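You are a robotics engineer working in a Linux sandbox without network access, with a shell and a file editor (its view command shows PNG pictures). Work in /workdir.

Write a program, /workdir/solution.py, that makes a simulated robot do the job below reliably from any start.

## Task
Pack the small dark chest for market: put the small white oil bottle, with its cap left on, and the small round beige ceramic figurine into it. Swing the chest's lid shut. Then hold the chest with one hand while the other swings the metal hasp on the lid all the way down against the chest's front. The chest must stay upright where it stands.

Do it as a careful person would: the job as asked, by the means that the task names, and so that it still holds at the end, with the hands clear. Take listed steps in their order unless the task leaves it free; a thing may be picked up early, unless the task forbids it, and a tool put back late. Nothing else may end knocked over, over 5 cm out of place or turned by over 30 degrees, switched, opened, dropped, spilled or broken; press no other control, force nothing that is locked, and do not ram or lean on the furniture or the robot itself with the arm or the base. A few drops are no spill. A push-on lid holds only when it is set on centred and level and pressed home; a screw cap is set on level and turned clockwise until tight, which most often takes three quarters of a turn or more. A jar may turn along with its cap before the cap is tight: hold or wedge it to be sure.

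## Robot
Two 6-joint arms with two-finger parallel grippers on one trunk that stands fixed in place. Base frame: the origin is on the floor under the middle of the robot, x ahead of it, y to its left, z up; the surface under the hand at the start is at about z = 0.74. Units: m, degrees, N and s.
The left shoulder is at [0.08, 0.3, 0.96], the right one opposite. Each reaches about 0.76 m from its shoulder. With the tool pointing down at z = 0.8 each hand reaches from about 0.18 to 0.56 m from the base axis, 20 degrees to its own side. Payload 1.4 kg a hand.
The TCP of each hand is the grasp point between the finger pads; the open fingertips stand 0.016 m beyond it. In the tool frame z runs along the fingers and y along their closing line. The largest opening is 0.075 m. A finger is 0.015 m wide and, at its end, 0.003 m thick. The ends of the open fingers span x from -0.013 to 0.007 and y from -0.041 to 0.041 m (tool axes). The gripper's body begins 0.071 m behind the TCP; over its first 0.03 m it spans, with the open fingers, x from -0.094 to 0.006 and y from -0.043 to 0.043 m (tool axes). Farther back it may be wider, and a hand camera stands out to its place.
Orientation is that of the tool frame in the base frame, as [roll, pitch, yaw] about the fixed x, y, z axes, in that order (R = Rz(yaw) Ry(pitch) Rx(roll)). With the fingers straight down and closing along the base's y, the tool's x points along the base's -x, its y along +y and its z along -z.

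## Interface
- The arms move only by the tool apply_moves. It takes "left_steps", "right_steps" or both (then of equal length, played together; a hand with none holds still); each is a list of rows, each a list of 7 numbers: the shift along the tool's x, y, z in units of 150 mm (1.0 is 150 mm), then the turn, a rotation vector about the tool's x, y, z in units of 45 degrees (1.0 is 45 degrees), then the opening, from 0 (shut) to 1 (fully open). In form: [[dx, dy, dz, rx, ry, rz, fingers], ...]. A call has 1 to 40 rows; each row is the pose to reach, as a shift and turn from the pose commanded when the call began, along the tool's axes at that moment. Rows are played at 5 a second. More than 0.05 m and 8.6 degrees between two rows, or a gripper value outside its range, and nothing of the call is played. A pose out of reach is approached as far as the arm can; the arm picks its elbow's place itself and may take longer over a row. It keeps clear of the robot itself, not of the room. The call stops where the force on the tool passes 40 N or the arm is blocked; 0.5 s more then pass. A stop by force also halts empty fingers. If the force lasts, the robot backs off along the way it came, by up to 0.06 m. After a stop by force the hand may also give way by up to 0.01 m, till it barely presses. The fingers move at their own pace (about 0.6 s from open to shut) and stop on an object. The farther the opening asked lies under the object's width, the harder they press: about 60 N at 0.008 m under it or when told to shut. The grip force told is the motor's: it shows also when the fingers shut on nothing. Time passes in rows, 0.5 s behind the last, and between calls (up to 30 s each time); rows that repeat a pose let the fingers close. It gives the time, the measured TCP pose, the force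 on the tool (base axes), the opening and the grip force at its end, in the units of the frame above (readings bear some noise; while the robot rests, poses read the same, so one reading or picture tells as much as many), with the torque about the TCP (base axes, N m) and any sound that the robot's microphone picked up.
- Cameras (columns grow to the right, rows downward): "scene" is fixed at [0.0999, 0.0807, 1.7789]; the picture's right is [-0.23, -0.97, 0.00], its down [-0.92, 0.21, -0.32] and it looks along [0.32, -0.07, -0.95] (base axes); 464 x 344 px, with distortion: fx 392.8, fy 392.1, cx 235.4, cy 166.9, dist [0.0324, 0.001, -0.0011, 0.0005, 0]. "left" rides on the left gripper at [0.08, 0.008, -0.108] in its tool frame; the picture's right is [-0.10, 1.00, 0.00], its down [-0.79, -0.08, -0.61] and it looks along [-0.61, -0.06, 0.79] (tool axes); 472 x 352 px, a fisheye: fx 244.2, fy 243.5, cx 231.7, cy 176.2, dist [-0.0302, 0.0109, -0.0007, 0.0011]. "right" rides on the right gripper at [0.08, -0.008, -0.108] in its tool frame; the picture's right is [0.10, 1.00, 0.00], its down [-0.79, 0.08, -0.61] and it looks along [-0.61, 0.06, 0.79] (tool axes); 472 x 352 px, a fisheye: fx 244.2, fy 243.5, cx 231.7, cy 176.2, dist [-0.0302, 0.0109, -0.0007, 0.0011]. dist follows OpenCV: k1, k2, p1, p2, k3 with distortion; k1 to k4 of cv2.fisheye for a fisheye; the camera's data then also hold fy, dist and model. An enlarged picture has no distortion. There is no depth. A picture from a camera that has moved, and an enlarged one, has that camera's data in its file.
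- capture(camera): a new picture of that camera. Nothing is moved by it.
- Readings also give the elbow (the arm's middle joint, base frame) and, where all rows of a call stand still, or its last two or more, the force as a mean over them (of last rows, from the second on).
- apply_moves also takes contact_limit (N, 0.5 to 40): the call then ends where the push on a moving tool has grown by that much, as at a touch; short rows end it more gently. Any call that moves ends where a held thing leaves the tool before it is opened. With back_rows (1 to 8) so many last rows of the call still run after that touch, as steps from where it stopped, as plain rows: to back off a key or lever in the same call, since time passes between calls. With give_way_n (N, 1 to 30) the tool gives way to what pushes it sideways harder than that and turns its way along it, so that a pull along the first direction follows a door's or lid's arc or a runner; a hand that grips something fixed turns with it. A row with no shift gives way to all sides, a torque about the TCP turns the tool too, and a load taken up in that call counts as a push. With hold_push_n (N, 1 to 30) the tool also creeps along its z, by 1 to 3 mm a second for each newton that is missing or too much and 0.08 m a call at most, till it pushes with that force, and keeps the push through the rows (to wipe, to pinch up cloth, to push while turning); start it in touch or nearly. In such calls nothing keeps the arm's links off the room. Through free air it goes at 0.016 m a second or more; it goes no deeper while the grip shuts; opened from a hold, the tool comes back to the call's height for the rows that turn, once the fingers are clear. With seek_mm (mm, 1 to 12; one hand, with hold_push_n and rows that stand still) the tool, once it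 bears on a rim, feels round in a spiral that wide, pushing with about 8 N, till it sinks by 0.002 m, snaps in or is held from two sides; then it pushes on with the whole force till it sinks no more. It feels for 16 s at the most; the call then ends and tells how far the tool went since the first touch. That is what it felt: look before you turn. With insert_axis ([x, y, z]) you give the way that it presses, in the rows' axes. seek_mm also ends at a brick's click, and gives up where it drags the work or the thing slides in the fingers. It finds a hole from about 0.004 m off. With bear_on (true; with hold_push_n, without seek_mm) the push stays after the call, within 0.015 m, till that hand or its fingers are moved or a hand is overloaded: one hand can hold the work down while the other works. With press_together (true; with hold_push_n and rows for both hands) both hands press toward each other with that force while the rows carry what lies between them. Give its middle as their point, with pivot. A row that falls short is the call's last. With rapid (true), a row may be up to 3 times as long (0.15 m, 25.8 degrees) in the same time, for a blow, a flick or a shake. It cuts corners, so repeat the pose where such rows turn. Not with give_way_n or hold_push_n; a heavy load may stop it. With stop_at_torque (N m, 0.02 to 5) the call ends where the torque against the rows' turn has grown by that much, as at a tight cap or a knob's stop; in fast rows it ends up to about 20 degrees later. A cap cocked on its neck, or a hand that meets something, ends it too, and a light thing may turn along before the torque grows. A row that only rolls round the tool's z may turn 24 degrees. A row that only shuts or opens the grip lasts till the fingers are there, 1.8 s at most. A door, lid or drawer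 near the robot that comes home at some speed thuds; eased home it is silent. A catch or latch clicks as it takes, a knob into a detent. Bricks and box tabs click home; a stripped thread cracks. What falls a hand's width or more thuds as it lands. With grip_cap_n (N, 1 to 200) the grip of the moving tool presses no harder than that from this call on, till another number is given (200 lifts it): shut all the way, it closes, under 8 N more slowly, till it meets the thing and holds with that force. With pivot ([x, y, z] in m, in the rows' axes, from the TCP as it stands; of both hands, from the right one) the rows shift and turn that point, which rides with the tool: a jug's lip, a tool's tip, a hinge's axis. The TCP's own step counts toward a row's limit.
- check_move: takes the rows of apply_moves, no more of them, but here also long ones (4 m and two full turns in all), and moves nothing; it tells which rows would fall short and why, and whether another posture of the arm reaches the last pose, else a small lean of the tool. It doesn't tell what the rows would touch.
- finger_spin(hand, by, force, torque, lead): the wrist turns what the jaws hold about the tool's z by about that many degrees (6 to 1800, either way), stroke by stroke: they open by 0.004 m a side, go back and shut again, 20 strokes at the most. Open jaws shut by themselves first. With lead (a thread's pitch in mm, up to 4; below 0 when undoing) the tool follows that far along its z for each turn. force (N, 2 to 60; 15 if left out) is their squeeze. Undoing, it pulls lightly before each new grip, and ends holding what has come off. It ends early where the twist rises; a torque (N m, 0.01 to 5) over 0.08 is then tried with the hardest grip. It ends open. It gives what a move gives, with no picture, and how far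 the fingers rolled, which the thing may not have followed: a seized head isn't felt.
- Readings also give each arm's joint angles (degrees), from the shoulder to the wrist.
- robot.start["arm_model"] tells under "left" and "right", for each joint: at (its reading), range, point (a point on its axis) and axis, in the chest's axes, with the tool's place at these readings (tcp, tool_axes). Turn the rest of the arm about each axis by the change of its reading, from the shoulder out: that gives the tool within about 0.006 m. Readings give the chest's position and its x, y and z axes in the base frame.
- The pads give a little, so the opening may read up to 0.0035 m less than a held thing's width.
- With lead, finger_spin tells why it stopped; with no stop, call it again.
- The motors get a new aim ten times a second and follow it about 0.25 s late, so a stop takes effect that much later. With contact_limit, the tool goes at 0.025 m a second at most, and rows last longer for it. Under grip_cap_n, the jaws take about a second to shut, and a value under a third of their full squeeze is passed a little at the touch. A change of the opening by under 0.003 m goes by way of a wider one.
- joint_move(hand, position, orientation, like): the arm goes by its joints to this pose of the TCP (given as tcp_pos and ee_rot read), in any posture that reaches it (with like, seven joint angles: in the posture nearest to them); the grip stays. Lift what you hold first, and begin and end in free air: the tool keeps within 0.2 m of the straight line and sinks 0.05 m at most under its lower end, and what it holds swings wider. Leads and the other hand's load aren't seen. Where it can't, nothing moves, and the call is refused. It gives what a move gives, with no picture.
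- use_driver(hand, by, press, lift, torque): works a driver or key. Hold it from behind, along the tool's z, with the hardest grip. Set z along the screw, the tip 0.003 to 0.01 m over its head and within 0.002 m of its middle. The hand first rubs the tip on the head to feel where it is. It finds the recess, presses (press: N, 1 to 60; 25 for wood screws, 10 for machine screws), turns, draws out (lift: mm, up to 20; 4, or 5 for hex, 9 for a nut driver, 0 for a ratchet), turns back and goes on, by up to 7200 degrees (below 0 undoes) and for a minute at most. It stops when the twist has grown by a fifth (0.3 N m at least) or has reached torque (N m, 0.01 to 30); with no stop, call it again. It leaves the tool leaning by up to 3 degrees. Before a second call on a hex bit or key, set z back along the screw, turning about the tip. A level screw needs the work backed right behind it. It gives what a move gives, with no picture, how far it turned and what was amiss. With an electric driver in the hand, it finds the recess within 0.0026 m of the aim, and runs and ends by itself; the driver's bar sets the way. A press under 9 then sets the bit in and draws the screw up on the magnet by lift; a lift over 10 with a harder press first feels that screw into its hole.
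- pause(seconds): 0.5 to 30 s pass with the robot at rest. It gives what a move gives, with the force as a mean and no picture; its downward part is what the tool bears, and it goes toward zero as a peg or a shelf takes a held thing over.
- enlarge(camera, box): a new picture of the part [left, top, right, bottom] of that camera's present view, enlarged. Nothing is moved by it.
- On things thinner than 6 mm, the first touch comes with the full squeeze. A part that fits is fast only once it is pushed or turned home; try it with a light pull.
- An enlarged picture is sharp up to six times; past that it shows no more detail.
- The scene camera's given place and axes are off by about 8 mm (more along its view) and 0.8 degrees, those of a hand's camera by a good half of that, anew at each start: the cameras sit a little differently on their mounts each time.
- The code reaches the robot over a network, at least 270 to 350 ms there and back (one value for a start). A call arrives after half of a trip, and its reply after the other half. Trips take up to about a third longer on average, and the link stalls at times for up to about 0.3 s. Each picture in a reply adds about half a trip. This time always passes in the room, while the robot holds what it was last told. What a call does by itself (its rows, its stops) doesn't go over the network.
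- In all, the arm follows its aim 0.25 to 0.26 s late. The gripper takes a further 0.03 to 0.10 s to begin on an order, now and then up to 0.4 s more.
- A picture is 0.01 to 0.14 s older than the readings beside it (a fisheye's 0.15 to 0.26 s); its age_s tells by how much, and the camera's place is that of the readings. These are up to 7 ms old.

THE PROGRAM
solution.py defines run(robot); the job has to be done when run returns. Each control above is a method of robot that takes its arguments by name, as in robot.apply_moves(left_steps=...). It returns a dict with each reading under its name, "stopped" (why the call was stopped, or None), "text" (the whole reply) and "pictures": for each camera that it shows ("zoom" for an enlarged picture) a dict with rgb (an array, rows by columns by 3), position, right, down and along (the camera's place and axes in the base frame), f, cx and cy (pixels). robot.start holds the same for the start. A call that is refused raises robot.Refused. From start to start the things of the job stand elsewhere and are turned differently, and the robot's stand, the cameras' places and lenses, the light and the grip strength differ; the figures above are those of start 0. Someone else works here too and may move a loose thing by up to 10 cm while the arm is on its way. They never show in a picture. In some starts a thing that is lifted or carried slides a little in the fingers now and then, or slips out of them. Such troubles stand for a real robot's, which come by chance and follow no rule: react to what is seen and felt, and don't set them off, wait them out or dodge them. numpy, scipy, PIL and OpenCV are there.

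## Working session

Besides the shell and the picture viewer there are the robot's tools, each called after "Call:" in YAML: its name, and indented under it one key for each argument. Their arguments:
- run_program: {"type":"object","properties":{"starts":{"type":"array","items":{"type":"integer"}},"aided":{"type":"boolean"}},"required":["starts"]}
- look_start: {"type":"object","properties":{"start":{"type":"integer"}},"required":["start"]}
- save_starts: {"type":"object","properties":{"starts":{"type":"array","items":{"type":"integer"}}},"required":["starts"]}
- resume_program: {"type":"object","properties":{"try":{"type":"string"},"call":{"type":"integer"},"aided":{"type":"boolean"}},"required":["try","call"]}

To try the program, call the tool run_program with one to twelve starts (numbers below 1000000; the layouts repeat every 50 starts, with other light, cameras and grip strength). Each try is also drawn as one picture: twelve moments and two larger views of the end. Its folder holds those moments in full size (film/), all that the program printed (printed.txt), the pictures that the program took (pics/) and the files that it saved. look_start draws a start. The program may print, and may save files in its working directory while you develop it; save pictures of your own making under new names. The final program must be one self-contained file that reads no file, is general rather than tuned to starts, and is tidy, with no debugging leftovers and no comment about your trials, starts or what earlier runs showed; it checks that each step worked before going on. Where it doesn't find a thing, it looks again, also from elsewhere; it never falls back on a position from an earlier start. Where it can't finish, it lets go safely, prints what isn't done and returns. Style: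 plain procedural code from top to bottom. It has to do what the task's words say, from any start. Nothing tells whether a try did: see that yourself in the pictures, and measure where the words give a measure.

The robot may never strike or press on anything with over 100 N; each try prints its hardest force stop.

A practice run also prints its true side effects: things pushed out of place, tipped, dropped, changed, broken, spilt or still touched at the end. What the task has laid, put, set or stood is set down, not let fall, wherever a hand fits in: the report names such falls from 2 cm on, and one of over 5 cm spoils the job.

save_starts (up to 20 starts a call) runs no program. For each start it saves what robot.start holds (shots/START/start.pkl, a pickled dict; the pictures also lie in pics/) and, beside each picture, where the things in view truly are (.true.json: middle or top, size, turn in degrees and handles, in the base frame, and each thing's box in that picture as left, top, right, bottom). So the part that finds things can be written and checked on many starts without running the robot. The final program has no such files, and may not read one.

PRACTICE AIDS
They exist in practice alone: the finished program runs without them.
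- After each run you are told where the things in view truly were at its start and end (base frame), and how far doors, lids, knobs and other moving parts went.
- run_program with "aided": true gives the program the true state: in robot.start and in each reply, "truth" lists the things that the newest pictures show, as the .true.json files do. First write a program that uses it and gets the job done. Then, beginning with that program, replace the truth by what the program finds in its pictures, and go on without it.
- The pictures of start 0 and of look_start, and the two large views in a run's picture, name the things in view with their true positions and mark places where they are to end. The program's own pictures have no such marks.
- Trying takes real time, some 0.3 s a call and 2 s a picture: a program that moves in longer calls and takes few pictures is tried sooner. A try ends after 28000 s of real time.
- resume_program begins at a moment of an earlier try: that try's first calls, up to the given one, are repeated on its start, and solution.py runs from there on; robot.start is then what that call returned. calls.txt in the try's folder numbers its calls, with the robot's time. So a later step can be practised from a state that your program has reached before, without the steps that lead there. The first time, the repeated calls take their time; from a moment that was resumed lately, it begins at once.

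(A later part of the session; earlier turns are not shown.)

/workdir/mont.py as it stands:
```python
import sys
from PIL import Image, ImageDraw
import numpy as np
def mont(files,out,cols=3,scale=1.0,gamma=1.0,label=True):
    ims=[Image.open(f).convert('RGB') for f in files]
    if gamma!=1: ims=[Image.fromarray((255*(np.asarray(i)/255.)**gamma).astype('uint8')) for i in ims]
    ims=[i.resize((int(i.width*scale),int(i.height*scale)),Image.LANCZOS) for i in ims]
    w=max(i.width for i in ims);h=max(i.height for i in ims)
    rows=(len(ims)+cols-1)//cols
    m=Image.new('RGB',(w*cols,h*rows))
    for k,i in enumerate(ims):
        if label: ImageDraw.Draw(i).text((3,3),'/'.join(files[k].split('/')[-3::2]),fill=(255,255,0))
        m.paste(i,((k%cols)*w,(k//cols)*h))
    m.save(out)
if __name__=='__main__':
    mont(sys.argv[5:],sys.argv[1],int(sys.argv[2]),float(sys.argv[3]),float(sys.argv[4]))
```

Call:
run_program:
  starts: [23,24,25,26,27,28,29,30]
  aided: true

```text
start 23: the program ran to its end; ended at 327 s after 143 calls; force stops 0; side effects: none; picture: runs/029_start23/film.png
truly, at the start (base frame, m): cream hen figurine middle [0.499, 0.173, 0.777], turned -18.0 degrees; small dark chest middle [0.442, -0.05, 0.807], turned -90.0 degrees; small oil bottle middle [0.408, -0.22, 0.781], turned -90.0 degrees; chest lid middle [0.526, -0.05, 0.922], turned to 100.0 degrees (shut 0.0, open 100.0); chest hasp middle [0.548, -0.05, 1.0], turned to 120.0 degrees (shut 0.0, open 120.0); lid middle [0.408, -0.22, 0.818], turned -90.0 degrees; marker pen middle [0.606, -0.32, 0.749], turned -82.0 degrees; wire bow middle [0.698, 0.25, 0.75], turned -90.0 degrees; front end fondant slice middle [0.46, 0.685, 0.784], turned -90.0 degrees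; second fondant slice middle [0.5, 0.685, 0.784], turned -90.0 degrees; third fondant slice middle [0.54, 0.685, 0.784], turned -90.0 degrees; green plastic board middle [0.54, 0.685, 0.746], turned -90.0 degrees; rear end fondant slice middle [0.58, 0.685, 0.784], turned -90.0 degrees
truly, at the end (base frame, m): small dark chest middle [0.43, -0.067, 0.807], turned -77.0 degrees; chest lid middle [0.436, -0.065, 0.896], turned to -0.0 degrees (shut 0.0, open 100.0); chest hasp middle [0.381, -0.078, 0.854], turned to 0.5 degrees (shut 0.0, open 120.0); front end fondant slice middle [0.46, 0.685, 0.784], turned -90.0 degrees; second fondant slice middle [0.5, 0.685, 0.784], turned -90.0 degrees; third fondant slice middle [0.54, 0.685, 0.784], turned -90.0 degrees; kitchen scale middle [0.49, -0.785, 0.749], turned -90.0 degrees; green plastic board middle [0.54, 0.685, 0.746], turned -90.0 degrees; rear end fondant slice middle [0.58, 0.685, 0.784], turned -90.0 degrees
truly, parts that move: chest lid turns from 0 (shut) to 100 (open) degrees: 100 at the start, -0 to 100 on the way, -0 at the end; chest hasp turns from 0 (shut) to 120 (open) degrees: 120 at the start, -0 to 120 on the way, 0.5 at the end; kitchen scale tare button slides from 0 (shut) to 2 (open) mm: -0 at the start, -0 to -0 on the way, -0 at the end; opened carton front flap turns from 0 (shut) to 150 (open) degrees: -0 at the start, -0 to -0 on the way, -0 at the end; opened carton left flap turns from 0 (shut) to 150 (open) degrees: -0 at the start, -0 to -0 on the way, -0 at the end
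Done.

start 24: the program ran to its end; ended at 315 s after 141 calls; force stops 0; side effects: none; picture: runs/029_start24/film.png
truly, at the start (base frame, m): cream hen figurine middle [0.477, 0.248, 0.777], turned 50.0 degrees; small dark chest middle [0.491, -0.028, 0.807], turned -87.0 degrees; small oil bottle middle [0.506, -0.17, 0.781], turned -90.0 degrees; chest lid middle [0.575, -0.024, 0.922], turned to 100.0 degrees (shut 0.0, open 100.0); chest hasp middle [0.597, -0.023, 1.0], turned to 120.0 degrees (shut 0.0, open 120.0); lid middle [0.506, -0.17, 0.818], turned -90.0 degrees; wire bow middle [0.648, 0.3, 0.75], turned -90.0 degrees; marker pen middle [0.704, -0.27, 0.749], turned -82.0 degrees; front end fondant slice middle [0.41, 0.735, 0.784], turned -90.0 degrees
truly, at the end (base frame, m): small dark chest middle [0.49, -0.027, 0.807], turned -87.0 degrees; chest lid middle [0.496, -0.027, 0.896], turned to -0.0 degrees (shut 0.0, open 100.0); chest hasp middle [0.441, -0.03, 0.854], turned to -0.0 degrees (shut 0.0, open 120.0); kitchen scale tare button middle [0.364, -0.79, 0.759], slid to -0.0 (shut 0.0, open 0.002); kitchen scale middle [0.44, -0.735, 0.749], turned -90.0 degrees
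truly, parts that move: chest lid turns from 0 (shut) to 100 (open) degrees: 100 at the start, -0 to 100 on the way, -0 at the end; chest hasp turns from 0 (shut) to 120 (open) degrees: 120 at the start, -0 to 120 on the way, -0 at the end; opened carton front flap turns from 0 (shut) to 150 (open) degrees: -0 at the start, -0 to -0 on the way, -0 at the end; opened carton left flap turns from 0 (shut) to 150 (open) degrees: -0 at the start, -0 to -0 on the way, -0 at the end; taped carton front flap turns from 0 (shut) to 150 (open) degrees: -0 at the start, -0 to -0 on the way, -0 at the end; taped carton right flap turns from 0 (shut) to 150 (open) degrees: -0 at the start, -0 to -0 on the way, -0 at the end; kitchen scale tare button slides from 0 (shut) to 2 (open) mm: -0 at the start, -0 to -0 on the way, -0 at the end
Done.

start 25: the program ran to its end; ended at 344 s after 159 calls; force stops 0; side effects: none; picture: runs/029_start25/film.png
truly, at the start (base frame, m): cream hen figurine middle [0.482, 0.36, 0.777], turned -51.0 degrees; small dark chest middle [0.468, 0.204, 0.807], turned -94.0 degrees; small oil bottle middle [0.432, 0.025, 0.781], turned -90.0 degrees; chest lid middle [0.552, 0.199, 0.922], turned to 100.0 degrees (shut 0.0, open 100.0); chest hasp middle [0.574, 0.198, 1.0], turned to 120.0 degrees (shut 0.0, open 120.0); wire bow middle [0.648, 0.35, 0.75], turned -90.0 degrees; lid middle [0.432, 0.025, 0.818], turned -90.0 degrees; marker pen middle [0.63, -0.075, 0.749], turned -82.0 degrees; kitchen scale middle [0.44, -0.685, 0.749], turned -90.0 degrees; top wax paper sheet middle [0.714, -0.543, 0.741]; middle wax paper sheet middle [0.713, -0.545, 0.741]; bottom wax paper sheet middle [0.712, -0.547, 0.74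]
truly, at the end (base frame, m): small dark chest middle [0.465, 0.206, 0.807], turned -97.0 degrees; chest lid middle [0.471, 0.206, 0.896], turned to -0.0 degrees (shut 0.0, open 100.0); chest hasp middle [0.416, 0.213, 0.854], turned to -0.0 degrees (shut 0.0, open 120.0); kitchen scale tare button middle [0.364, -0.74, 0.759], slid to -0.0 (shut 0.0, open 0.002); kitchen scale middle [0.44, -0.685, 0.749], turned -90.0 degrees; front end fondant slice middle [0.41, 0.785, 0.784], turned -90.0 degrees; second fondant slice middle [0.45, 0.785, 0.784], turned -90.0 degrees; third fondant slice middle [0.49, 0.785, 0.784], turned -90.0 degrees; green plastic board middle [0.49, 0.785, 0.746], turned -90.0 degrees; rear end fondant slice middle [0.53, 0.785, 0.784], turned -90.0 degrees
truly, parts that move: chest lid turns from 0 (shut) to 100 (open) degrees: 100 at the start, -0 to 100 on the way, -0 at the end; chest hasp turns from 0 (shut) to 120 (open) degrees: 120 at the start, -0 to 120 on the way, -0 at the end; kitchen scale tare button slides from 0 (shut) to 2 (open) mm: -0 at the start, -0 to -0 on the way, -0 at the end; opened carton left flap turns from 0 (shut) to 150 (open) degrees: -0 at the start, -0 to -0 on the way, -0 at the end; opened carton front flap turns from 0 (shut) to 150 (open) degrees: -0 at the start, -0 to -0 on the way, -0 at the end; taped carton front flap turns from 0 (shut) to 150 (open) degrees: -0 at the start, -0 to -0 on the way, -0 at the end
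Done.

start 26: the program ran to its end; ended at 390 s after 172 calls; force stops 0; side effects: none; picture: runs/029_start26/film.png
truly, at the start (base frame, m): cream hen figurine middle [0.477, 0.333, 0.777], turned -2.0 degrees; small dark chest middle [0.404, 0.102, 0.807], turned -90.0 degrees; small oil bottle middle [0.432, -0.121, 0.781], turned -90.0 degrees; chest lid middle [0.488, 0.102, 0.922], turned to 100.0 degrees (shut 0.0, open 100.0); chest hasp middle [0.51, 0.102, 1.0], turned to 120.0 degrees (shut 0.0, open 120.0); lid middle [0.432, -0.121, 0.818], turned -90.0 degrees; wire bow middle [0.648, 0.25, 0.75], turned -90.0 degrees; marker pen middle [0.63, -0.221, 0.749], turned -82.0 degrees; front end fondant slice middle [0.41, 0.685, 0.784], turned -90.0 degrees; second fondant slice middle [0.45, 0.685, 0.784], turned -90.0 degrees; third fondant slice middle [0.49, 0.685, 0.784], turned -90.0 degrees; rear end fondant slice middle [0.53, 0.685, 0.784], turned -90.0 degrees; green plastic board middle [0.49, 0.685, 0.746], turned -90.0 degrees
truly, at the end (base frame, m): small dark chest middle [0.401, 0.102, 0.807], turned -89.0 degrees; chest lid middle [0.407, 0.102, 0.896], turned to -0.0 degrees (shut 0.0, open 100.0); chest hasp middle [0.352, 0.101, 0.854], turned to -0.0 degrees (shut 0.0, open 120.0); front end fondant slice middle [0.41, 0.685, 0.784], turned -90.0 degrees; second fondant slice middle [0.45, 0.685, 0.784], turned -90.0 degrees; third fondant slice middle [0.49, 0.685, 0.784], turned -90.0 degrees; green plastic board middle [0.49, 0.685, 0.746], turned -90.0 degrees; rear end fondant slice middle [0.53, 0.685, 0.784], turned -90.0 degrees; kitchen scale middle [0.44, -0.785, 0.749], turned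 -90.0 degrees
truly, parts that move: chest lid turns from 0 (shut) to 100 (open) degrees: 100 at the start, -0 to 100 on the way, -0 at the end; chest hasp turns from 0 (shut) to 120 (open) degrees: 120 at the start, -0 to 120 on the way, -0 at the end; taped carton front flap turns from 0 (shut) to 150 (open) degrees: -0 at the start, -0 to -0 on the way, -0 at the end
Done.

start 27: the program ran to its end; ended at 316 s after 145 calls; force stops 0; side effects: none; picture: runs/029_start27/film.png
truly, at the start (base frame, m): cream hen figurine middle [0.426, 0.216, 0.777], turned 95.0 degrees; small dark chest middle [0.431, 0.023, 0.807], turned -86.0 degrees; small oil bottle middle [0.432, -0.181, 0.781], turned -90.0 degrees; chest lid middle [0.515, 0.029, 0.922], turned to 100.0 degrees (shut 0.0, open 100.0); chest hasp middle [0.537, 0.031, 1.0], turned to 120.0 degrees (shut 0.0, open 120.0); lid middle [0.432, -0.181, 0.818], turned -90.0 degrees; wire bow middle [0.648, 0.25, 0.75], turned -90.0 degrees; marker pen middle [0.63, -0.281, 0.749], turned -82.0 degrees; front end fondant slice middle [0.41, 0.685, 0.784], turned -90.0 degrees; second fondant slice middle [0.45, 0.685, 0.784], turned -90.0 degrees; third fondant slice middle [0.49, 0.685, 0.784], turned -90.0 degrees; rear end fondant slice middle [0.53, 0.685, 0.784], turned -90.0 degrees; green plastic board middle [0.49, 0.685, 0.746], turned -90.0 degrees
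truly, at the end (base frame, m): small dark chest middle [0.403, 0.019, 0.807], turned -84.0 degrees; chest lid middle [0.409, 0.02, 0.896], turned to -0.0 degrees (shut 0.0, open 100.0); chest hasp middle [0.354, 0.014, 0.854], turned to -0.0 degrees (shut 0.0, open 120.0); front end fondant slice middle [0.41, 0.685, 0.784], turned -90.0 degrees; second fondant slice middle [0.45, 0.685, 0.784], turned -90.0 degrees; third fondant slice middle [0.49, 0.685, 0.784], turned -90.0 degrees; green plastic board middle [0.49, 0.685, 0.746], turned -90.0 degrees; rear end fondant slice middle [0.53, 0.685, 0.784], turned -90.0 degrees; kitchen scale middle [0.44, -0.785, 0.749], turned -90.0 degrees
truly, parts that move: chest lid turns from 0 (shut) to 100 (open) degrees: 100 at the start, -0 to 100 on the way, -0 at the end; chest hasp turns from 0 (shut) to 120 (open) degrees: 120 at the start, -0 to 120 on the way, -0 at the end; kitchen scale tare button slides from 0 (shut) to 2 (open) mm: -0 at the start, -0 to -0 on the way, -0 at the end; taped carton front flap turns from 0 (shut) to 150 (open) degrees: -0 at the start, -0 to -0 on the way, -0 at the end
Done.

start 28: the program ran to its end; ended at 401 s after 114 calls; force stops 0; side effects: none; picture: runs/029_start28/film.png
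truly, at the start (base frame, m): cream hen figurine middle [0.334, 0.26, 0.777], turned -52.0 degrees; small dark chest middle [0.416, 0.035, 0.807], turned -90.0 degrees; small oil bottle middle [0.382, -0.135, 0.781], turned -90.0 degrees; chest lid middle [0.5, 0.035, 0.922], turned to 100.0 degrees (shut 0.0, open 100.0); chest hasp middle [0.522, 0.035, 1.0], turned to 120.0 degrees (shut 0.0, open 120.0); lid middle [0.382, -0.135, 0.818], turned -90.0 degrees; wire bow middle [0.598, 0.3, 0.75], turned -90.0 degrees; marker pen middle [0.58, -0.235, 0.749], turned -82.0 degrees; top wax paper sheet middle [0.664, -0.593, 0.741]; middle wax paper sheet middle [0.663, -0.595, 0.741]; bottom wax paper sheet middle [0.662, -0.597, 0.74]; second fondant slice middle [0.4, 0.735, 0.784], turned -90.0 degrees
truly, at the end (base frame, m): cream hen figurine middle [0.334, 0.26, 0.777], turned -52.0 degrees; small dark chest middle [0.415, 0.035, 0.807], turned -90.0 degrees; small oil bottle middle [0.42, 0.001, 0.788], turned -127.0 degrees; chest lid middle [0.499, 0.035, 0.922], turned to 100.0 degrees (shut 0.0, open 100.0); chest hasp middle [0.521, 0.035, 1.0], turned to 120.0 degrees (shut 0.0, open 120.0); front end fondant slice middle [0.36, 0.735, 0.784], turned -90.0 degrees; second fondant slice middle [0.4, 0.735, 0.784], turned -90.0 degrees; kitchen scale middle [0.39, -0.735, 0.749], turned -90.0 degrees; kitchen scale tare button middle [0.314, -0.79, 0.759], slid to -0.0 (shut 0.0, open 0.002); third fondant slice middle [0.44, 0.735, 0.784], turned -90.0 degrees; green plastic board middle [0.44, 0.735, 0.746], turned -90.0 degrees; rear end fondant slice middle [0.48, 0.735, 0.784], turned -90.0 degrees
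truly, parts that move: chest lid turns from 0 (shut) to 100 (open) degrees: 100 at the start, 100 to 100 on the way, 100 at the end; chest hasp turns from 0 (shut) to 120 (open) degrees: 120 at the start, 120 to 120 on the way, 120 at the end; kitchen scale tare button slides from 0 (shut) to 2 (open) mm: -0 at the start, -0 to -0 on the way, -0 at the end
packing the figurine: the figurine is no longer where it was seen
packing the figurine: the figurine is no longer where it was seen
packing the figurine: the figurine is no longer where it was seen
packing the figurine: the figurine is no longer where it was seen
packing the figurine: the figurine is no longer where it was seen
packing the figurine: the figurine is no longer where it was seen
packing the figurine: the figurine is no longer where it was seen
packing the figurine: the figurine is no longer where it was seen
packing the figurine: the figurine is no longer where it was seen
packing the figurine: the figurine is no longer where it was seen
Not done: packing the figurine, shutting the lid, swinging the hasp down

start 29: the program ran to its end; ended at 313 s after 133 calls; force stops 0; side effects: none; picture: runs/029_start29/film.png
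truly, at the start (base frame, m): cream hen figurine middle [0.498, 0.439, 0.777], turned 153.0 degrees; small dark chest middle [0.466, 0.184, 0.807], turned -90.0 degrees; small oil bottle middle [0.432, 0.014, 0.781], turned -90.0 degrees; chest lid middle [0.55, 0.184, 0.922], turned to 100.0 degrees (shut 0.0, open 100.0); chest hasp middle [0.572, 0.184, 1.0], turned to 120.0 degrees (shut 0.0, open 120.0); front end fondant slice middle [0.41, 0.785, 0.784], turned -90.0 degrees; second fondant slice middle [0.45, 0.785, 0.784], turned -90.0 degrees; lid middle [0.432, 0.014, 0.818], turned -90.0 degrees; green plastic board middle [0.49, 0.785, 0.746], turned -90.0 degrees; marker pen middle [0.63, -0.086, 0.749], turned -82.0 degrees; kitchen scale middle [0.44, -0.685, 0.749], turned -90.0 degrees; top wax paper sheet middle [0.714, -0.543, 0.741]; middle wax paper sheet middle [0.713, -0.545, 0.741]; bottom wax paper sheet middle [0.712, -0.547, 0.74]
truly, at the end (base frame, m): small dark chest middle [0.463, 0.184, 0.807], turned -89.0 degrees; chest lid middle [0.469, 0.185, 0.896], turned to -0.0 degrees (shut 0.0, open 100.0); chest hasp middle [0.413, 0.183, 0.854], turned to -0.0 degrees (shut 0.0, open 120.0); kitchen scale tare button middle [0.364, -0.74, 0.759], slid to -0.0 (shut 0.0, open 0.002); kitchen scale middle [0.44, -0.685, 0.749], turned -90.0 degrees; green plastic board middle [0.49, 0.785, 0.746], turned -90.0 degrees
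truly, parts that move: chest lid turns from 0 (shut) to 100 (open) degrees: 100 at the start, -0 to 100 on the way, -0 at the end; chest hasp turns from 0 (shut) to 120 (open) degrees: 120 at the start, -0 to 120 on the way, -0 at the end; kitchen scale tare button slides from 0 (shut) to 2 (open) mm: -0 at the start, -0 to -0 on the way, -0 at the end; taped carton front flap turns from 0 (shut) to 150 (open) degrees: -0 at the start, -0 to -0 on the way, -0 at the end; taped carton right flap turns from 0 (shut) to 150 (open) degrees: -0 at the start, -0 to -0 on the way, -0 at the end; taped carton left flap turns from 0 (shut) to 150 (open) degrees: -0 at the start, -0 to -0 on the way, -0 at the end
Done.

start 30: the program ran to its end; ended at 310 s after 141 calls; force stops 0; side effects: none; picture: runs/029_start30/film.png
truly, at the start (base frame, m): cream hen figurine middle [0.397, 0.098, 0.777], turned -68.0 degrees; small dark chest middle [0.517, -0.043, 0.807], turned -84.0 degrees; small oil bottle middle [0.482, -0.262, 0.781], turned -90.0 degrees; chest lid middle [0.601, -0.033, 0.922], turned to 100.0 degrees (shut 0.0, open 100.0); chest hasp middle [0.622, -0.031, 1.0], turned to 120.0 degrees (shut 0.0, open 120.0); lid middle [0.482, -0.262, 0.818], turned -90.0 degrees; wire bow middle [0.698, 0.25, 0.75], turned -90.0 degrees; marker pen middle [0.68, -0.362, 0.749], turned -82.0 degrees; front end fondant slice middle [0.46, 0.685, 0.784], turned -90.0 degrees; second fondant slice middle [0.5, 0.685, 0.784], turned -90.0 degrees; third fondant slice middle [0.54, 0.685, 0.784], turned -90.0 degrees; green plastic board middle [0.54, 0.685, 0.746], turned -90.0 degrees; rear end fondant slice middle [0.58, 0.685, 0.784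], turned -90.0 degrees
truly, at the end (base frame, m): small dark chest middle [0.516, -0.044, 0.807], turned -83.0 degrees; chest lid middle [0.522, -0.044, 0.896], turned to -0.0 degrees (shut 0.0, open 100.0); chest hasp middle [0.467, -0.05, 0.854], turned to -0.0 degrees (shut 0.0, open 120.0); front end fondant slice middle [0.46, 0.685, 0.784], turned -90.0 degrees; second fondant slice middle [0.5, 0.685, 0.784], turned -90.0 degrees; third fondant slice middle [0.54, 0.685, 0.784], turned -90.0 degrees; green plastic board middle [0.54, 0.685, 0.746], turned -90.0 degrees; kitchen scale middle [0.49, -0.785, 0.749], turned -90.0 degrees; rear end fondant slice middle [0.58, 0.685, 0.784], turned -90.0 degrees
truly, parts that move: chest lid turns from 0 (shut) to 100 (open) degrees: 100 at the start, -0 to 100 on the way, -0 at the end; chest hasp turns from 0 (shut) to 120 (open) degrees: 120 at the start, -0 to 120 on the way, -0 at the end; taped carton front flap turns from 0 (shut) to 150 (open) degrees: -0 at the start, -0 to -0 on the way, -0 at the end; opened carton left flap turns from 0 (shut) to 150 (open) degrees: -0 at the start, -0 to -0 on the way, -0 at the end; kitchen scale tare button slides from 0 (shut) to 2 (open) mm: -0 at the start, -0 to -0 on the way, -0 at the end
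Done.
```

```bash
cd /workdir && python3 sm.py 029; grep -n "TRUTH.*chest \[" runs/029_start23/notes.txt | cut -c1-140; echo; grep -n "TRUTH.*chest \[" runs/029_start27/notes.txt | cut -c1-140
```

```text
029_start23 Done. moved28 rel [12 -31 17.9] -76.8 50.6 z7/t2 rel [6 20 19.7] -0.307 34.3 z10/t1 thud@105 hold [5.3 0.8 15.7] h13.5 h0
029_start24 Done. moved2 rel [20 -31 21.9] -17.8 42.8 z13/t1 rel [7.4 16 17.9] 2.88 35.9 z11/t4 hold [4.2 0.0 14.1] h3 h1.5
029_start25 Done. moved6 rel [16 -31 19.3] -22.7 43.7 z10/t1 rel [-6 16 19.4] -2.81 29.3 z9/t1 hold [1.5 1.9 14.1] h0 h0
029_start26 Done. moved3 rel [4 -31 9.5] -84.8 27.2 z1/t1 rel [8.6 16 19.6] -0.251 34.6 z10/t4 hold [4.2 -1.3 12.4] h0 h0
029_start27 Done. moved32 rel [-0 -35 7] -83 34.4 z1/t1 rel [7.4 12 20] 8.71 37.6 z11/t4 thud@113 hold [4.4 0.1 15.0] h0 h0
029_start28 Not done: packing the figurine, shutting moved1 rel [-0 -35 8] -90.2 30.2 z1/t1 
   !50  packing the figurine the figurine is no longer where it was seen
   
   !57  packing the figurine the figurine is no longer where it was seen
   
   !64  packing the figurine the figurine is no longer where it was seen
   
   !71  packing the figurine the figurine is no longer where it was seen
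   
   !78  packing the figurine the figurine is no longer where it was seen
   
   !85  packing the figurine the figurine is no longer where it was seen
   
   !92  packing the figurine the figurine is no longer where it was seen
   
   !99  packing the figurine the figurine is no longer where it was seen
   
   !106  packing the figurine the figurine is no longer where it was seen
   
   !113  packing the figurine the figurine is no longer where it was seen
  
029_start29 Done. moved3 rel [13.4 -36.8 11.3] -75.2 42.8 z1/t7 rel [4.6 12 21.4] 0.72 33.2 z10/t3 hold [3.3 -0.6 13.7] h0 h0
029_start30 Done. moved2 rel [16 -31 20.6] -12.9 43.1 z12/t1 rel [3.4 16 15.7] 82 35.7 z8/t4 hold [4.5 -0.1 15.1] h0 h1.5
1:0 t0       TRUTH chest [448.0 -50.0 740.0] yaw 0.0 tilt 0 bottle [-40.0 -170.0 41.0] tilt 0 fig [51.0 223.0 37.0] tilt 0 lid 100.0 hasp 12
113:86 t174       TRUTH chest [448.0 -48.0 740.0] yaw 0.0 tilt 0 bottle [11.0 -31.0 48.0] tilt 0 fig [7.0 21.0 45.0] tilt 0 hasp 119.9
130:104 t222       TRUTH chest [449.0 -48.0 740.0] yaw 0.0 tilt 0 bottle [10.0 -31.0 48.0] tilt 0 lid 9.5
132:105 t230       TRUTH chest [449.0 -49.0 740.0] yaw 0.0 tilt 0 bottle [11.0 -31.0 48.0] tilt 0 lid -0.0
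143:118 t265       TRUTH chest [451.0 -48.9 740.0] yaw 1.0 tilt 0 bottle [10.5 -31.3 48.0] tilt 0 fig [7.4 20.8 44.0] tilt 0
146:120 t268       TRUTH chest [451.0 -49.0 740.0] yaw 0.0 tilt 0 bottle [11.0 -31.0 48.0] tilt 0 fig [6.0 21.0 44.0] tilt 0
150:123 t274       TRUTH chest [449.0 -49.0 740.0] yaw 0.0 tilt 0 fig [7.0 21.0 44.0] tilt 0 hasp 119.8
152:124 t279       TRUTH chest [451.0 -52.0 740.0] yaw 0.0 tilt 0 hasp 27.2
153:125 t281       TRUTH chest [438.0 -54.4 740.0] yaw 6.0 tilt 0 bottle [10.9 -30.9 48.0] tilt 0 fig [6.2 20.8 44.0] tilt 0 hasp 25.0
159:130 t294       TRUTH chest [433.9 -61.0 740.0] yaw 10.0 tilt 0 bottle [11.8 -31.6 48.0] tilt 0 fig [6.9 21.1 44.0] tilt 0 hasp 24.2
161:132 t299       TRUTH chest [433.9 -60.9 740.0] yaw 11.0 tilt 0 bottle [10.3 -31.7 48.0] tilt 0 fig [7.2 20.9 44.0] tilt 0 hasp 22.9
164:134 t305       TRUTH chest [436.8 -65.7 740.0] yaw 13.0 tilt 0 bottle [10.3 -31.5 48.0] tilt 0 fig [6.0 20.8 44.0] tilt 0 hasp -0.0
166:135 t306       TRUTH chest [435.8 -65.7 740.0] yaw 13.0 tilt 0 bottle [11.3 -31.7 48.0] tilt 0 fig [7.0 20.6 44.0] tilt 0 hasp 0.5

1:0 t0       TRUTH chest [437.0 23.4 740.0] yaw 4.0 tilt 0 bottle [-19.2 -203.6 41.0] tilt 0 fig [2.5 192.9 37.0] tilt 0 lid 100.0 hasp 120.
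55:43 t88       TRUTH chest [436.0 23.4 740.0] yaw 4.0 tilt 0 bottle [-7.3 -33.0 54.0] tilt 2 fig [3.5 192.8 37.0] tilt 0
59:46 t91       TRUTH chest [435.0 22.5 740.0] yaw 5.0 tilt 0 bottle [-6.9 -33.0 59.0] tilt 2 fig [7.9 193.5 37.0] tilt 0
60:47 t93       TRUTH chest [433.0 22.5 740.0] yaw 5.0 tilt 0 bottle [-7.0 -34.0 60.0] tilt 2 fig [9.9 193.3 37.0] tilt 0
61:48 t94       TRUTH chest [431.0 21.6 740.0] yaw 6.0 tilt 0 bottle [-8.7 -34.9 60.0] tilt 2 fig [15.4 193.8 37.0] tilt 0
64:50 t96       TRUTH chest [424.0 20.6 740.0] yaw 6.0 tilt 0 bottle [-4.2 -40.4 54.0] tilt 1 fig [22.4 194.1 37.0] tilt 0
65:51 t98       TRUTH chest [418.0 20.5 740.0] yaw 5.0 tilt 0 bottle [-6.1 -36.1 49.0] tilt 1 fig [25.0 194.0 37.0] tilt 0
69:53 t100       TRUTH chest [411.0 20.5 740.0] yaw 5.0 tilt 0 bottle [-4.1 -35.3 48.0] tilt 0 fig [32.0 193.4 37.0] tilt 0
70:54 t104       TRUTH chest [410.0 20.5 740.0] yaw 5.0 tilt 0 fig [33.0 193.3 37.0] tilt 0
139:110 t224       TRUTH chest [410.0 19.5 740.0] yaw 5.0 tilt 0 bottle [-4.0 -34.3 48.0] tilt 0 fig [7.2 12.9 44.0] tilt 0 lid 46.8
140:112 t231       TRUTH chest [410.0 20.5 740.0] yaw 5.0 tilt 0 bottle [-4.1 -35.3 48.0] tilt 0 fig [7.1 11.9 44.0] tilt 0 lid 9.5
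160:131 t282       TRUTH chest [409.0 19.6 740.0] yaw 6.0 tilt 0 bottle [-3.6 -34.4 48.0] tilt 0 fig [7.4 12.7 44.0] tilt 0 hasp 119.8
```

```bash
cd /workdir && sed -n '/packing the figurine/,$p' runs/029_start28/notes.txt | head -40 | cut -c1-200
```

```text
44 t92 ===== packing the figurine
45 t92 lids ((100 0.927 217) (90 0.704 153) (80 0.683 148) (70 0.75 155) (0 0.715 90.1))
45 t92 scene chest [419.1 44.1 740.0] -0.35 0.927 100
47 t92 sight figurine scene ([333.8 271.0 737.7] [0.006 0.003 1.000]) 0.895 53.7 
47 t92 plan grip figurine right 0.0197 [64.4 58.6 57.3 14.0 -0.0 0.0] 64.4 50
49 t117 sight chest right [0.000 0.000 0.000] [0.000 -0.000 0.000] 0 0
50 t117 sight figurine right ([331.4 311.4 741.9] [-0.047 -0.004 0.999]) 0.147 14.2 
50 t117 !!!!! packing the figurine the figurine is no longer where it was seen
52 t126 lids ((100 0.935 219) (90 0.69 150) (80 0.676 151) (70 0.752 154) (0 0.716 90.9))
52 t126 scene chest [419.1 44.1 740.0] -0.347 0.935 100
54 t126 sight figurine scene ([333.7 270.9 738.2] [0.006 0.005 1.000]) 0.873 52.4 
54 t126 plan grip figurine right 0.0197 [64.4 58.6 57.4 14.0 -0.0 -0.0] 64.4 50
56 t148 sight chest right [0.000 0.000 0.000] [-0.000 0.000 0.000] 0 0
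57 t148 sight figurine right ([333.0 319.8 740.1] [-0.038 -0.004 0.999]) 0.206 20.2 
57 t148 !!!!! packing the figurine the figurine is no longer where it was seen
59 t157 lids ((100 0.932 221) (90 0.697 156) (80 0.656 148) (70 0.741 150) (0 0.719 89.9))
59 t157 scene chest [419.1 44.1 740.0] -0.352 0.932 100
61 t157 sight figurine scene ([333.7 270.8 738.5] [0.005 0.004 1.000]) 0.872 52.3 
61 t157 plan grip figurine right 0.0197 [64.4 58.6 57.4 14.0 0.0 -0.0] 64.4 50
63 t178 sight chest right [0.000 0.000 0.000] [-0.000 0.000 0.000] 0 0
64 t178 sight figurine right ([330.8 310.5 741.8] [-0.015 0.001 1.000]) 0.177 17.3 
64 t178 !!!!! packing the figurine the figurine is no longer where it was seen
66 t188 lids ((100 0.932 221) (90 0.701 163) (80 0.676 151) (70 0.743 152) (0 0.715 90.1))
66 t188 scene chest [419.1 44.0 740.0] -0.358 0.932 100
68 t188 sight figurine scene ([333.7 271.0 738.7] [0.004 0.000 1.000]) 0.874 52.4 
68 t188 plan grip figurine right 0.0197 [64.4 58.6 57.5 14.0 -0.0 -0.0] 64.4 50
70 t209 sight chest right [0.000 -0.000 0.000] [0.000 -0.000 0.000] 0 0
71 t209 sight figurine right ([330.7 312.1 742.1] [-0.034 -0.010 0.999]) 0.186 18.1 
71 t209 !!!!! packing the figurine the figurine is no longer where it was seen
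73 t219 lids ((100 0.936 221) (90 0.696 150) (80 0.671 150) (70 0.743 152) (0 0.724 92))
73 t219 scene chest [419.2 44.1 740.0] -0.346 0.936 100
75 t219 sight figurine scene ([333.6 270.8 739.1] [0.004 0.000 1.000]) 0.906 54.4 
75 t219 plan grip figurine right 0.0197 [64.4 58.5 57.5 13.9 -0.0 -0.0] 64.4 50
77 t239 sight chest right [-0.000 0.000 0.000] [0.000 -0.000 -0.000] 0 0
78 t239 sight figurine right ([332.9 316.9 740.8] [-0.040 -0.002 0.999]) 0.197 19.3 
78 t239 !!!!! packing the figurine the figurine is no longer where it was seen
80 t248 lids ((100 0.932 219) (90 0.675 144) (80 0.669 147) (70 0.741 153) (0 0.73 92.8))
80 t248 scene chest [419.1 44.1 740.0] -0.341 0.932 100
82 t248 sight figurine scene ([333.8 271.0 737.5] [0.007 0.005 1.000]) 0.879 52.8 
82 t248 plan grip figurine right 0.0198 [64.4 58.7 57.3 14.1 -0.0 0.0] 64.4 50
```

```bash
cd /workdir && python3 mont.py /tmp/m.png 3 1 0.8 runs/029_start28/v049.jpg runs/029_start28/v050.jpg runs/029_start28/v047.jpg; sed -n 40,75p runs/029_start27/notes.txt | cut -c1-200; python3 lg.py runs/029_start28 47 51 1 | cut -c1-400
```

```text
31 t71 sight chest left [-0.3 1.4 2.3] [-0.556 0.507 -0.313] 0.787 81
32 t74       TRUTH bottle [-3.5 -35.3 120.0] tilt 2
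33 t75       TRUTH bottle [0.4 -37.5 120.0] tilt 2
34 t77       TRUTH bottle [-2.5 -35.3 120.0] tilt 2
35 t78       TRUTH bottle [-0.7 -38.5 125.0] tilt 1
35 t78 go left [0.317 -0.273 1.298] 0.239 2
36 t78 sight chest left [-0.503 0.016 -1.787] [0.134 -0.077 -0.001] 0.792 76.8
37 t81       TRUTH bottle [-2.6 -37.3 85.0] tilt 1
37 t81 go left [-2.3 0.8 -1.0] 0.352 0
38 t81 sight chest left [-0.7 -2.2 0.3] [-0.126 -0.338 0.090] 0.528 43.8
39 t83       TRUTH bottle [-2.5 -35.3 55.0] tilt 1
40 t84       TRUTH bottle [-2.4 -34.3 54.0] tilt 2
41 t86       TRUTH bottle [0.5 -36.5 58.0] tilt 1
41 t86 go left [0.056 -0.964 0.675] 0.194 2
42 t86 sight chest left [9.0 1.5 -0.6] [-0.094 -1.049 0.813] 0.543 28.2
43 t88       TRUTH chest [436.0 23.4 740.0] yaw 4.0 tilt 0 bottle [-7.3 -33.0 54.0] tilt 2 fig [3.5 192.8 37.0] tilt 0
44 t89       TRUTH bottle [-9.4 -33.8 56.0] tilt 2
44 t89 go left [-1.829 0.407 -1.339] 0.578 1
45 t89 sight chest left [7.5 1.6 -0.6] [-0.130 1.085 -0.759] 0.634 32.3
46 t91       TRUTH chest [435.0 22.5 740.0] yaw 5.0 tilt 0 bottle [-6.9 -33.0 59.0] tilt 2 fig [7.9 193.5 37.0] tilt 0
47 t93       TRUTH chest [433.0 22.5 740.0] yaw 5.0 tilt 0 bottle [-7.0 -34.0 60.0] tilt 2 fig [9.9 193.3 37.0] tilt 0
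48 t94       TRUTH chest [431.0 21.6 740.0] yaw 6.0 tilt 0 bottle [-8.7 -34.9 60.0] tilt 2 fig [15.4 193.8 37.0] tilt 0
48 t94 go left [0.633 -0.808 1.314] 0.45 2
49 t94 sight chest left [9.0 0.5 -1.1] [-0.117 -1.096 -0.605] 0.547 29
50 t96       TRUTH chest [424.0 20.6 740.0] yaw 6.0 tilt 0 bottle [-4.2 -40.4 54.0] tilt 1 fig [22.4 194.1 37.0] tilt 0
51 t98       TRUTH chest [418.0 20.5 740.0] yaw 5.0 tilt 0 bottle [-6.1 -36.1 49.0] tilt 1 fig [25.0 194.0 37.0] tilt 0
51 t98 go left [-1.000 -1.860 0.362] 0.377 1
52 t98 sight chest left [0.000 0.000 0.000] [-0.000 0.000 0.000] 0 0
52 t98 letgo bottle
53 t100       TRUTH chest [411.0 20.5 740.0] yaw 5.0 tilt 0 bottle [-4.1 -35.3 48.0] tilt 0 fig [32.0 193.4 37.0] tilt 0
54 t104       TRUTH chest [410.0 20.5 740.0] yaw 5.0 tilt 0 fig [33.0 193.3 37.0] tilt 0
55 t104 sight chest left [2.5 1.7 2.6] [0.489 1.115 -0.345] 0.815 80.7
57 t110 lids ((100 0.897 203) (90 0.548 129) (80 0.643 140) (70 0.708 138) (0 0.77 97.8))
57 t110 scene chest [397.5 20.1 740.0] 5.56 0.897 100
58 t110 sight bottle scene ([396.5 -15.8 746.9] [0.025 0.008 1.000]) 0.707 46.7 inside
58 t110 ===== packing the figurine
48 right 35 t 116.6 [-87.9 221.7 151.9]   65/ 50 F [-0.9, -0.6, 2.8] o 0.0531 [64. 51. 50. 29.  0.  0.]
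      [-196.  -564.9  220. ]  -44/ 20
      [-193.6 -531.2  218.3]  -37/ 21
      [-190.7 -502.7  217.3]  -31/ 21
      [-173.6 -483.5  217.2]  -26/ 23
      [-158.9 -462.3  216.5]  -20/ 24
      [-151.7 -444.4  215.9]  -18/ 25
      [-143.4 -424.8  215.4]  -15/ 25
      [-135.1 -405.2  215. ]  -12/ 26
      [-132.6 -382.6  214.5]   -9/ 27
      [-130.1 -360.   214. ]   -6/ 28
      [-127.5 -337.3  213.6]   -3/ 29
      [-131.1 -317.   213.1]    0/ 30
      [-134.6 -296.7  212.6]    3/ 30
      [-138.2 -276.3  212.2]    6/ 31
      [-144.6 -251.7  211.5]   10/ 32
      [-151.3 -227.1  207.1]   13/ 33
      [-144.1 -196.6  212.1]   17/ 35
      [-140.4 -168.3  211.3]   21/ 36
      [-136.7 -140.4  210.4]   24/ 37
      [-133.  -112.2  209.6]   28/ 39
      [-129.3  -84.   208.7]   31/ 40
      [-127.   -54.7  207.7]   35/ 41
      [-123.3  -26.6  206.8]   38/ 42
      [-119.6    1.4  206. ]   41/ 43
      [-115.9   29.4  205.1]   44/ 44
      [-112.2   57.4  204.3]   47/ 45
      [-108.5   85.4  203.4]   50/ 46
      [-105.7  111.6  201.1]   53/ 46
      [-102.3  139.   199.8]   56/ 47
      [-98.5 166.9 198.9]   59/ 48
      [-94.8 194.8 198. ]   62/ 49
      [-91.1 222.6 197.1]   65/ 50
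      [-91.6 221.6 166.9]   65/ 49
      [-91.8 221.2 141.4]   65/ 49
      [-91.8 221.2 141.4]   65/ 49
51 right 36 t 126.1 [-192.3 -568.8  219.5]  -45/ 21 F [-2.1, 1.9, -2.3] o 0.0531 [-54.  -8. 103.  65.   3.  -9.]
      [-90.5 223.9 182.3]   65/ 51
      [-90.7 223.6 205. ]   65/ 51
      [-90.8 223.2 224.5]   65/ 51
      [-89.7 192.1 222.7]   61/ 50
      [-93.7 163.9 222.5]   58/ 49
      [-97.7 135.7 222.3]   55/ 48
      [-101.7  107.5  222.1]   52/ 47
      [-105.6   79.4  221.9]   49/ 46
      [-110.9   48.9  219.9]   46/ 45
      [-115.    20.8  219.7]   43/ 44
      [-119.    -7.3  219.6]   40/ 43
      [-123.   -35.3  219.4]   37/ 42
      [-127.1  -63.4  219.3]   34/ 40
      [-131.1  -91.4  219.1]   30/ 39
      [-135.3 -119.3  218.9]   27/ 38
      [-140.5 -146.   218.7]   25/ 37
      [-144.5 -173.8  218.5]   21/ 35
      [-148.5 -202.   218.4]   18/ 34
      [-152.5 -229.8  218.3]   14/ 33
      [-144.5 -253.5  221.8]   11/ 32
      [-137.  -277.9  220.4]    7/ 30
      [-133.6 -298.4  220.4]    4/ 30
      [-130.1 -318.8  220.4]    1/ 29
      [-126.7 -339.3  220.4]   -1/ 28
      [-129.3 -361.8  220.5]   -4/ 27
      [-132.  -384.4  220.5]   -7/ 26
      [-134.7 -407.   220.4]  -10/ 26
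      [-143.  -426.4  220.5]  -13/ 25
      [-151.3 -445.9  220.5]  -17/ 24
      [-159.6 -465.3  220.4]  -20/ 23
      [-173.6 -487.5  220.4]  -26/ 22
      [-188.9 -510.8  220.3]  -33/ 21
      [-190.8 -541.3  220.7]  -39/ 21
      [-195.  -569.5  220.5]  -46/ 20
      [-195.  -569.5  220.5]  -46/ 20
      [-195.  -569.5  220.5]  -46/ 20
```

View /tmp/m.png

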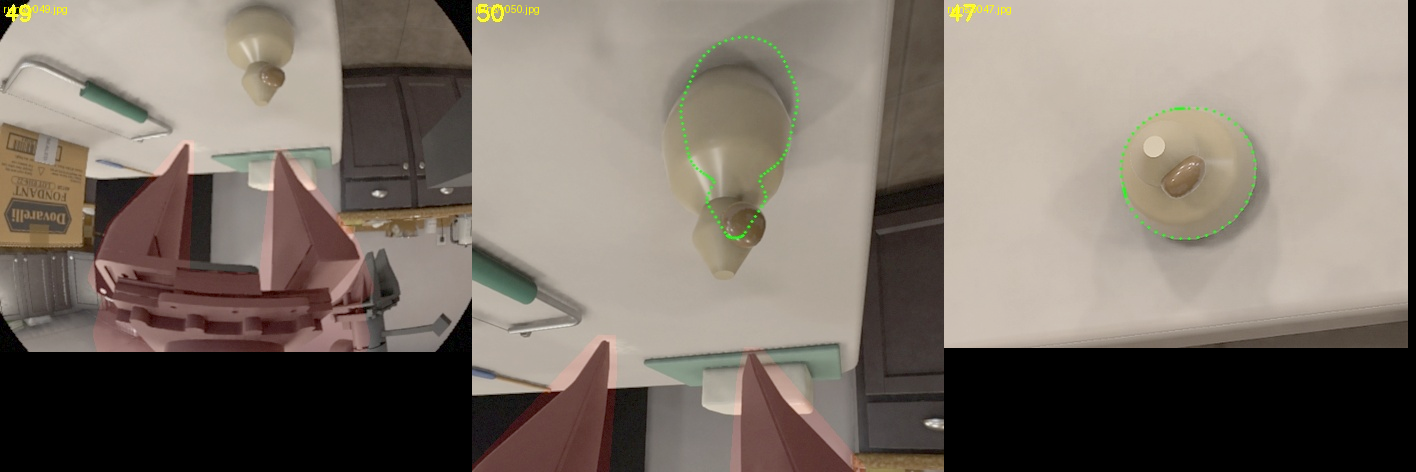

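View /workdir/runs/029_start28/film.png

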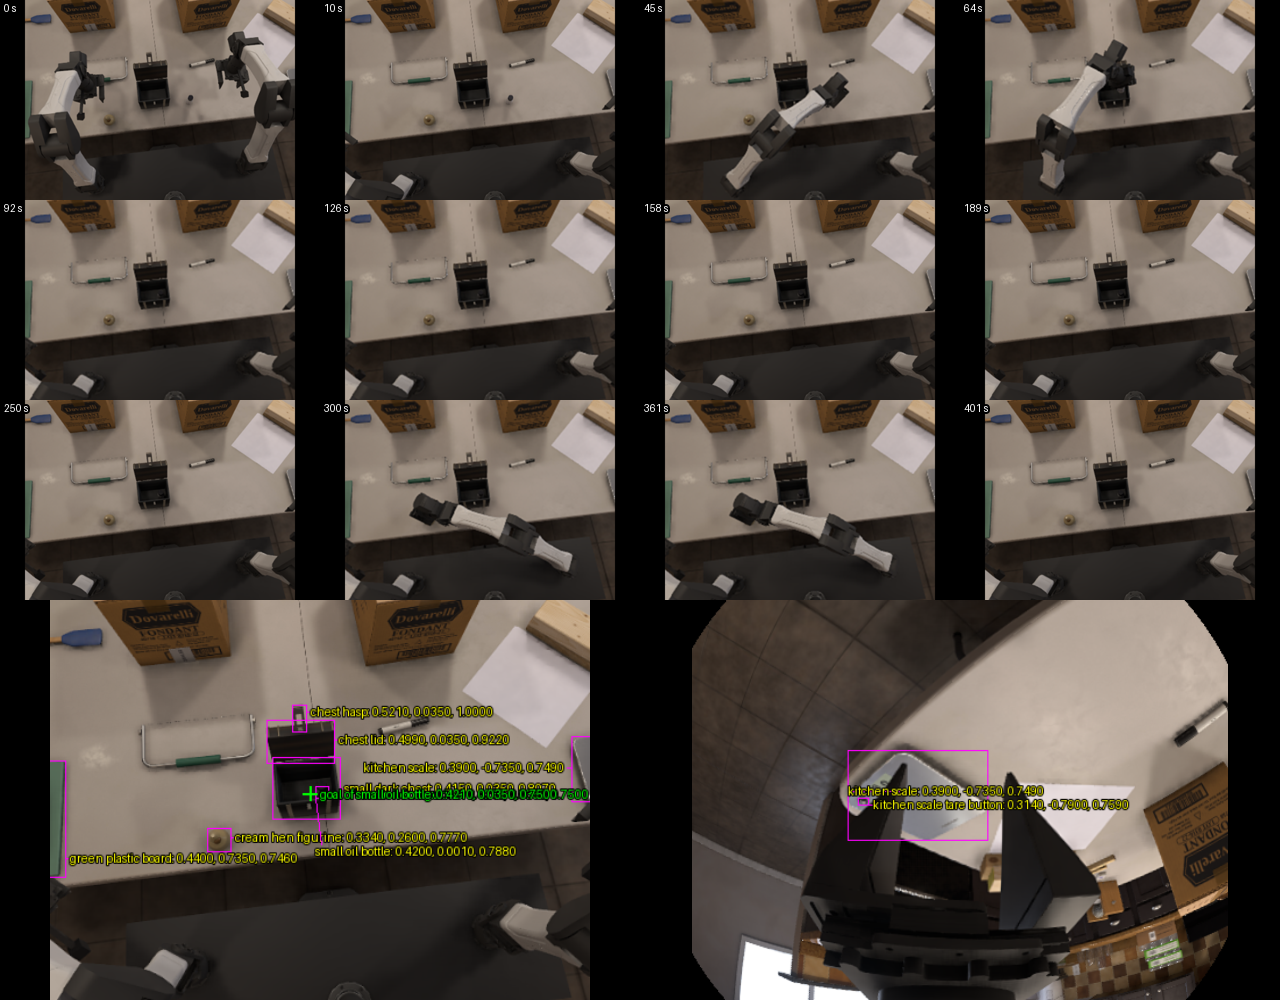

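```bash
cd /workdir && sed -n '/swinging the hasp/,$p' runs/029_start23/notes.txt | cut -c1-220; ls runs/029_start23/v1[1-3]*; python3 mont.py /tmp/m.png 4 0.8 0.8 runs/029_start27/v038.jpg runs/029_start27/v042.jpg runs/029_start27/v045.jpg runs/029_start27/v049.jpg runs/029_start23/v126.jpg runs/029_start23/v127.jpg runs/029_start23/v131.jpg runs/029_start23/v132.jpg
```

```text
109 t244 ===== swinging the hasp down
110 t244 lids ((100 0.378 88) (90 0.385 89) (80 0.358 78.5) (70 0.437 90) (0 0.801 103))
110 t244 scene chest [435.2 -33.1 740.0] 0.209 0.801 0
110 t244 roles left {'push': 0.0, 'hold': 0.008, 'lower': 0.019, 'swing': 0.002, 'press': 0.009}
112 t252 sight chest right [-1.7 1.2 -4.0] [-0.128 -0.100 -0.494] 0.863 38
114 t256 go right [-0.4 1.1 -2.2] 0.565 1
115 t256 sight chest right [0.680 -1.808 0.957] [0.674 -0.212 0.600] 0.792 42
117 t262 sight chest left [1.6 -6.4 8.2] [-0.3 -1.0 3.6] 0.79 89.3
118 t265       TRUTH chest [451.0 -48.9 740.0] yaw 1.0 tilt 0 bottle [10.5 -31.3 48.0] tilt 0 fig [7.4 20.8 44.0] tilt 0
118 t265 go left [-1.062 -0.127 0.058] 0.295 0
119 t265 sight chest left [-1.756 -0.350 -0.727] [0.528 -0.103 -0.501] 0.815 88.8
120 t268       TRUTH chest [451.0 -49.0 740.0] yaw 0.0 tilt 0 bottle [11.0 -31.0 48.0] tilt 0 fig [6.0 21.0 44.0] tilt 0
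121 t269       TRUTH hasp 119.9
121 t269 go right [3.6 -0.4 1.6] 1.15 1
122 t271 hold [5.3 0.8 15.7] [0.4 -1.3 4.2]
123 t274       TRUTH chest [449.0 -49.0 740.0] yaw 0.0 tilt 0 fig [7.0 21.0 44.0] tilt 0 hasp 119.8
123 t274 squeeze 0.0603 3 [5.8 1.8 20.4] [-0.4 -0.2 5.0]
124 t279       TRUTH chest [451.0 -52.0 740.0] yaw 0.0 tilt 0 hasp 27.2
125 t281       TRUTH chest [438.0 -54.4 740.0] yaw 6.0 tilt 0 bottle [10.9 -30.9 48.0] tilt 0 fig [6.2 20.8 44.0] tilt 0 hasp 25.0
126 t284       TRUTH hasp 24.8
127 t287       TRUTH hasp 24.9
128 t290       TRUTH bottle [10.8 -31.9 48.0] tilt 0 hasp 24.8
128 t290 go left [25.3 -17.0 43.6] 10.7 2
129 t290 sight chest left [1.1 18.5 -13.6] [-1.4 0.0 3.6] 0.53 70.5
130 t294       TRUTH chest [433.9 -61.0 740.0] yaw 10.0 tilt 0 bottle [11.8 -31.6 48.0] tilt 0 fig [6.9 21.1 44.0] tilt 0 hasp 24.2
131 t296       TRUTH hasp 23.5
132 t299       TRUTH chest [433.9 -60.9 740.0] yaw 11.0 tilt 0 bottle [10.3 -31.7 48.0] tilt 0 fig [7.2 20.9 44.0] tilt 0 hasp 22.9
133 t301       TRUTH fig [6.2 21.1 44.0] tilt 0
133 t301 go left [22.9 -8.9 32.0] 9 2
134 t305       TRUTH chest [436.8 -65.7 740.0] yaw 13.0 tilt 0 bottle [10.3 -31.5 48.0] tilt 0 fig [6.0 20.8 44.0] tilt 0 hasp -0.0
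134 t305 press [-4.0 -24.9 18.9]
135 t306       TRUTH chest [435.8 -65.7 740.0] yaw 13.0 tilt 0 bottle [11.3 -31.7 48.0] tilt 0 fig [7.0 20.6 44.0] tilt 0 hasp 0.5
136 t306 sight chest left [-2.7 8.1 10.3] [1.2 3.7 12.7] 0.46 61.2
137 t306 hasp left 13.5 [0.323 0.291 0.260 0.284 0.302 0.274 0.284 0.295 0.346 0.538 0.507 0.532] 0.526
138 t311       TRUTH bottle [10.3 -31.5 48.0] tilt 0 fig [7.2 21.6 44.0] tilt 0
142 t325 lids ((100 0.3 66.7) (90 0.279 64.2) (80 0.309 67) (70 0.353 68.5) (0 0.919 117))
142 t325 scene chest [418.6 -50.0 740.0] 12.5 0.919 0
143 t325 hasp scene 0 [7.6 7.6 7.6 5.6 7.4 7.2 7.1 5.3 4.9 4.7 4.4 4.1] 4.27
runs/029_start23/v112.jpg
runs/029_start23/v115.jpg
runs/029_start23/v117.jpg
runs/029_start23/v119.jpg
runs/029_start23/v129.jpg
runs/029_start23/v136.jpg
runs/029_start23/v137.jpgTraceback (most recent call last):
  File "/workdir/mont.py", line 16, in <module>
    mont(sys.argv[5:],sys.argv[1],int(sys.argv[2]),float(sys.argv[3]),float(sys.argv[4]))
    ~~~~^^^^^^^^^^^^^^^^^^^^^^^^^^^^^^^^^^^^^^^^^^^^^^^^^^^^^^^^^^^^^^^^^^^^^^^^^^^^^^^^^
  File "/workdir/mont.py", line 5, in mont
    ims=[Image.open(f).convert('RGB') for f in files]
         ~~~~~~~~~~^^^
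    fp = builtins.open(filename, "rb")
FileNotFoundError: [Errno 2] No such file or directory: 'runs/029_start23/v126.jpg'
```

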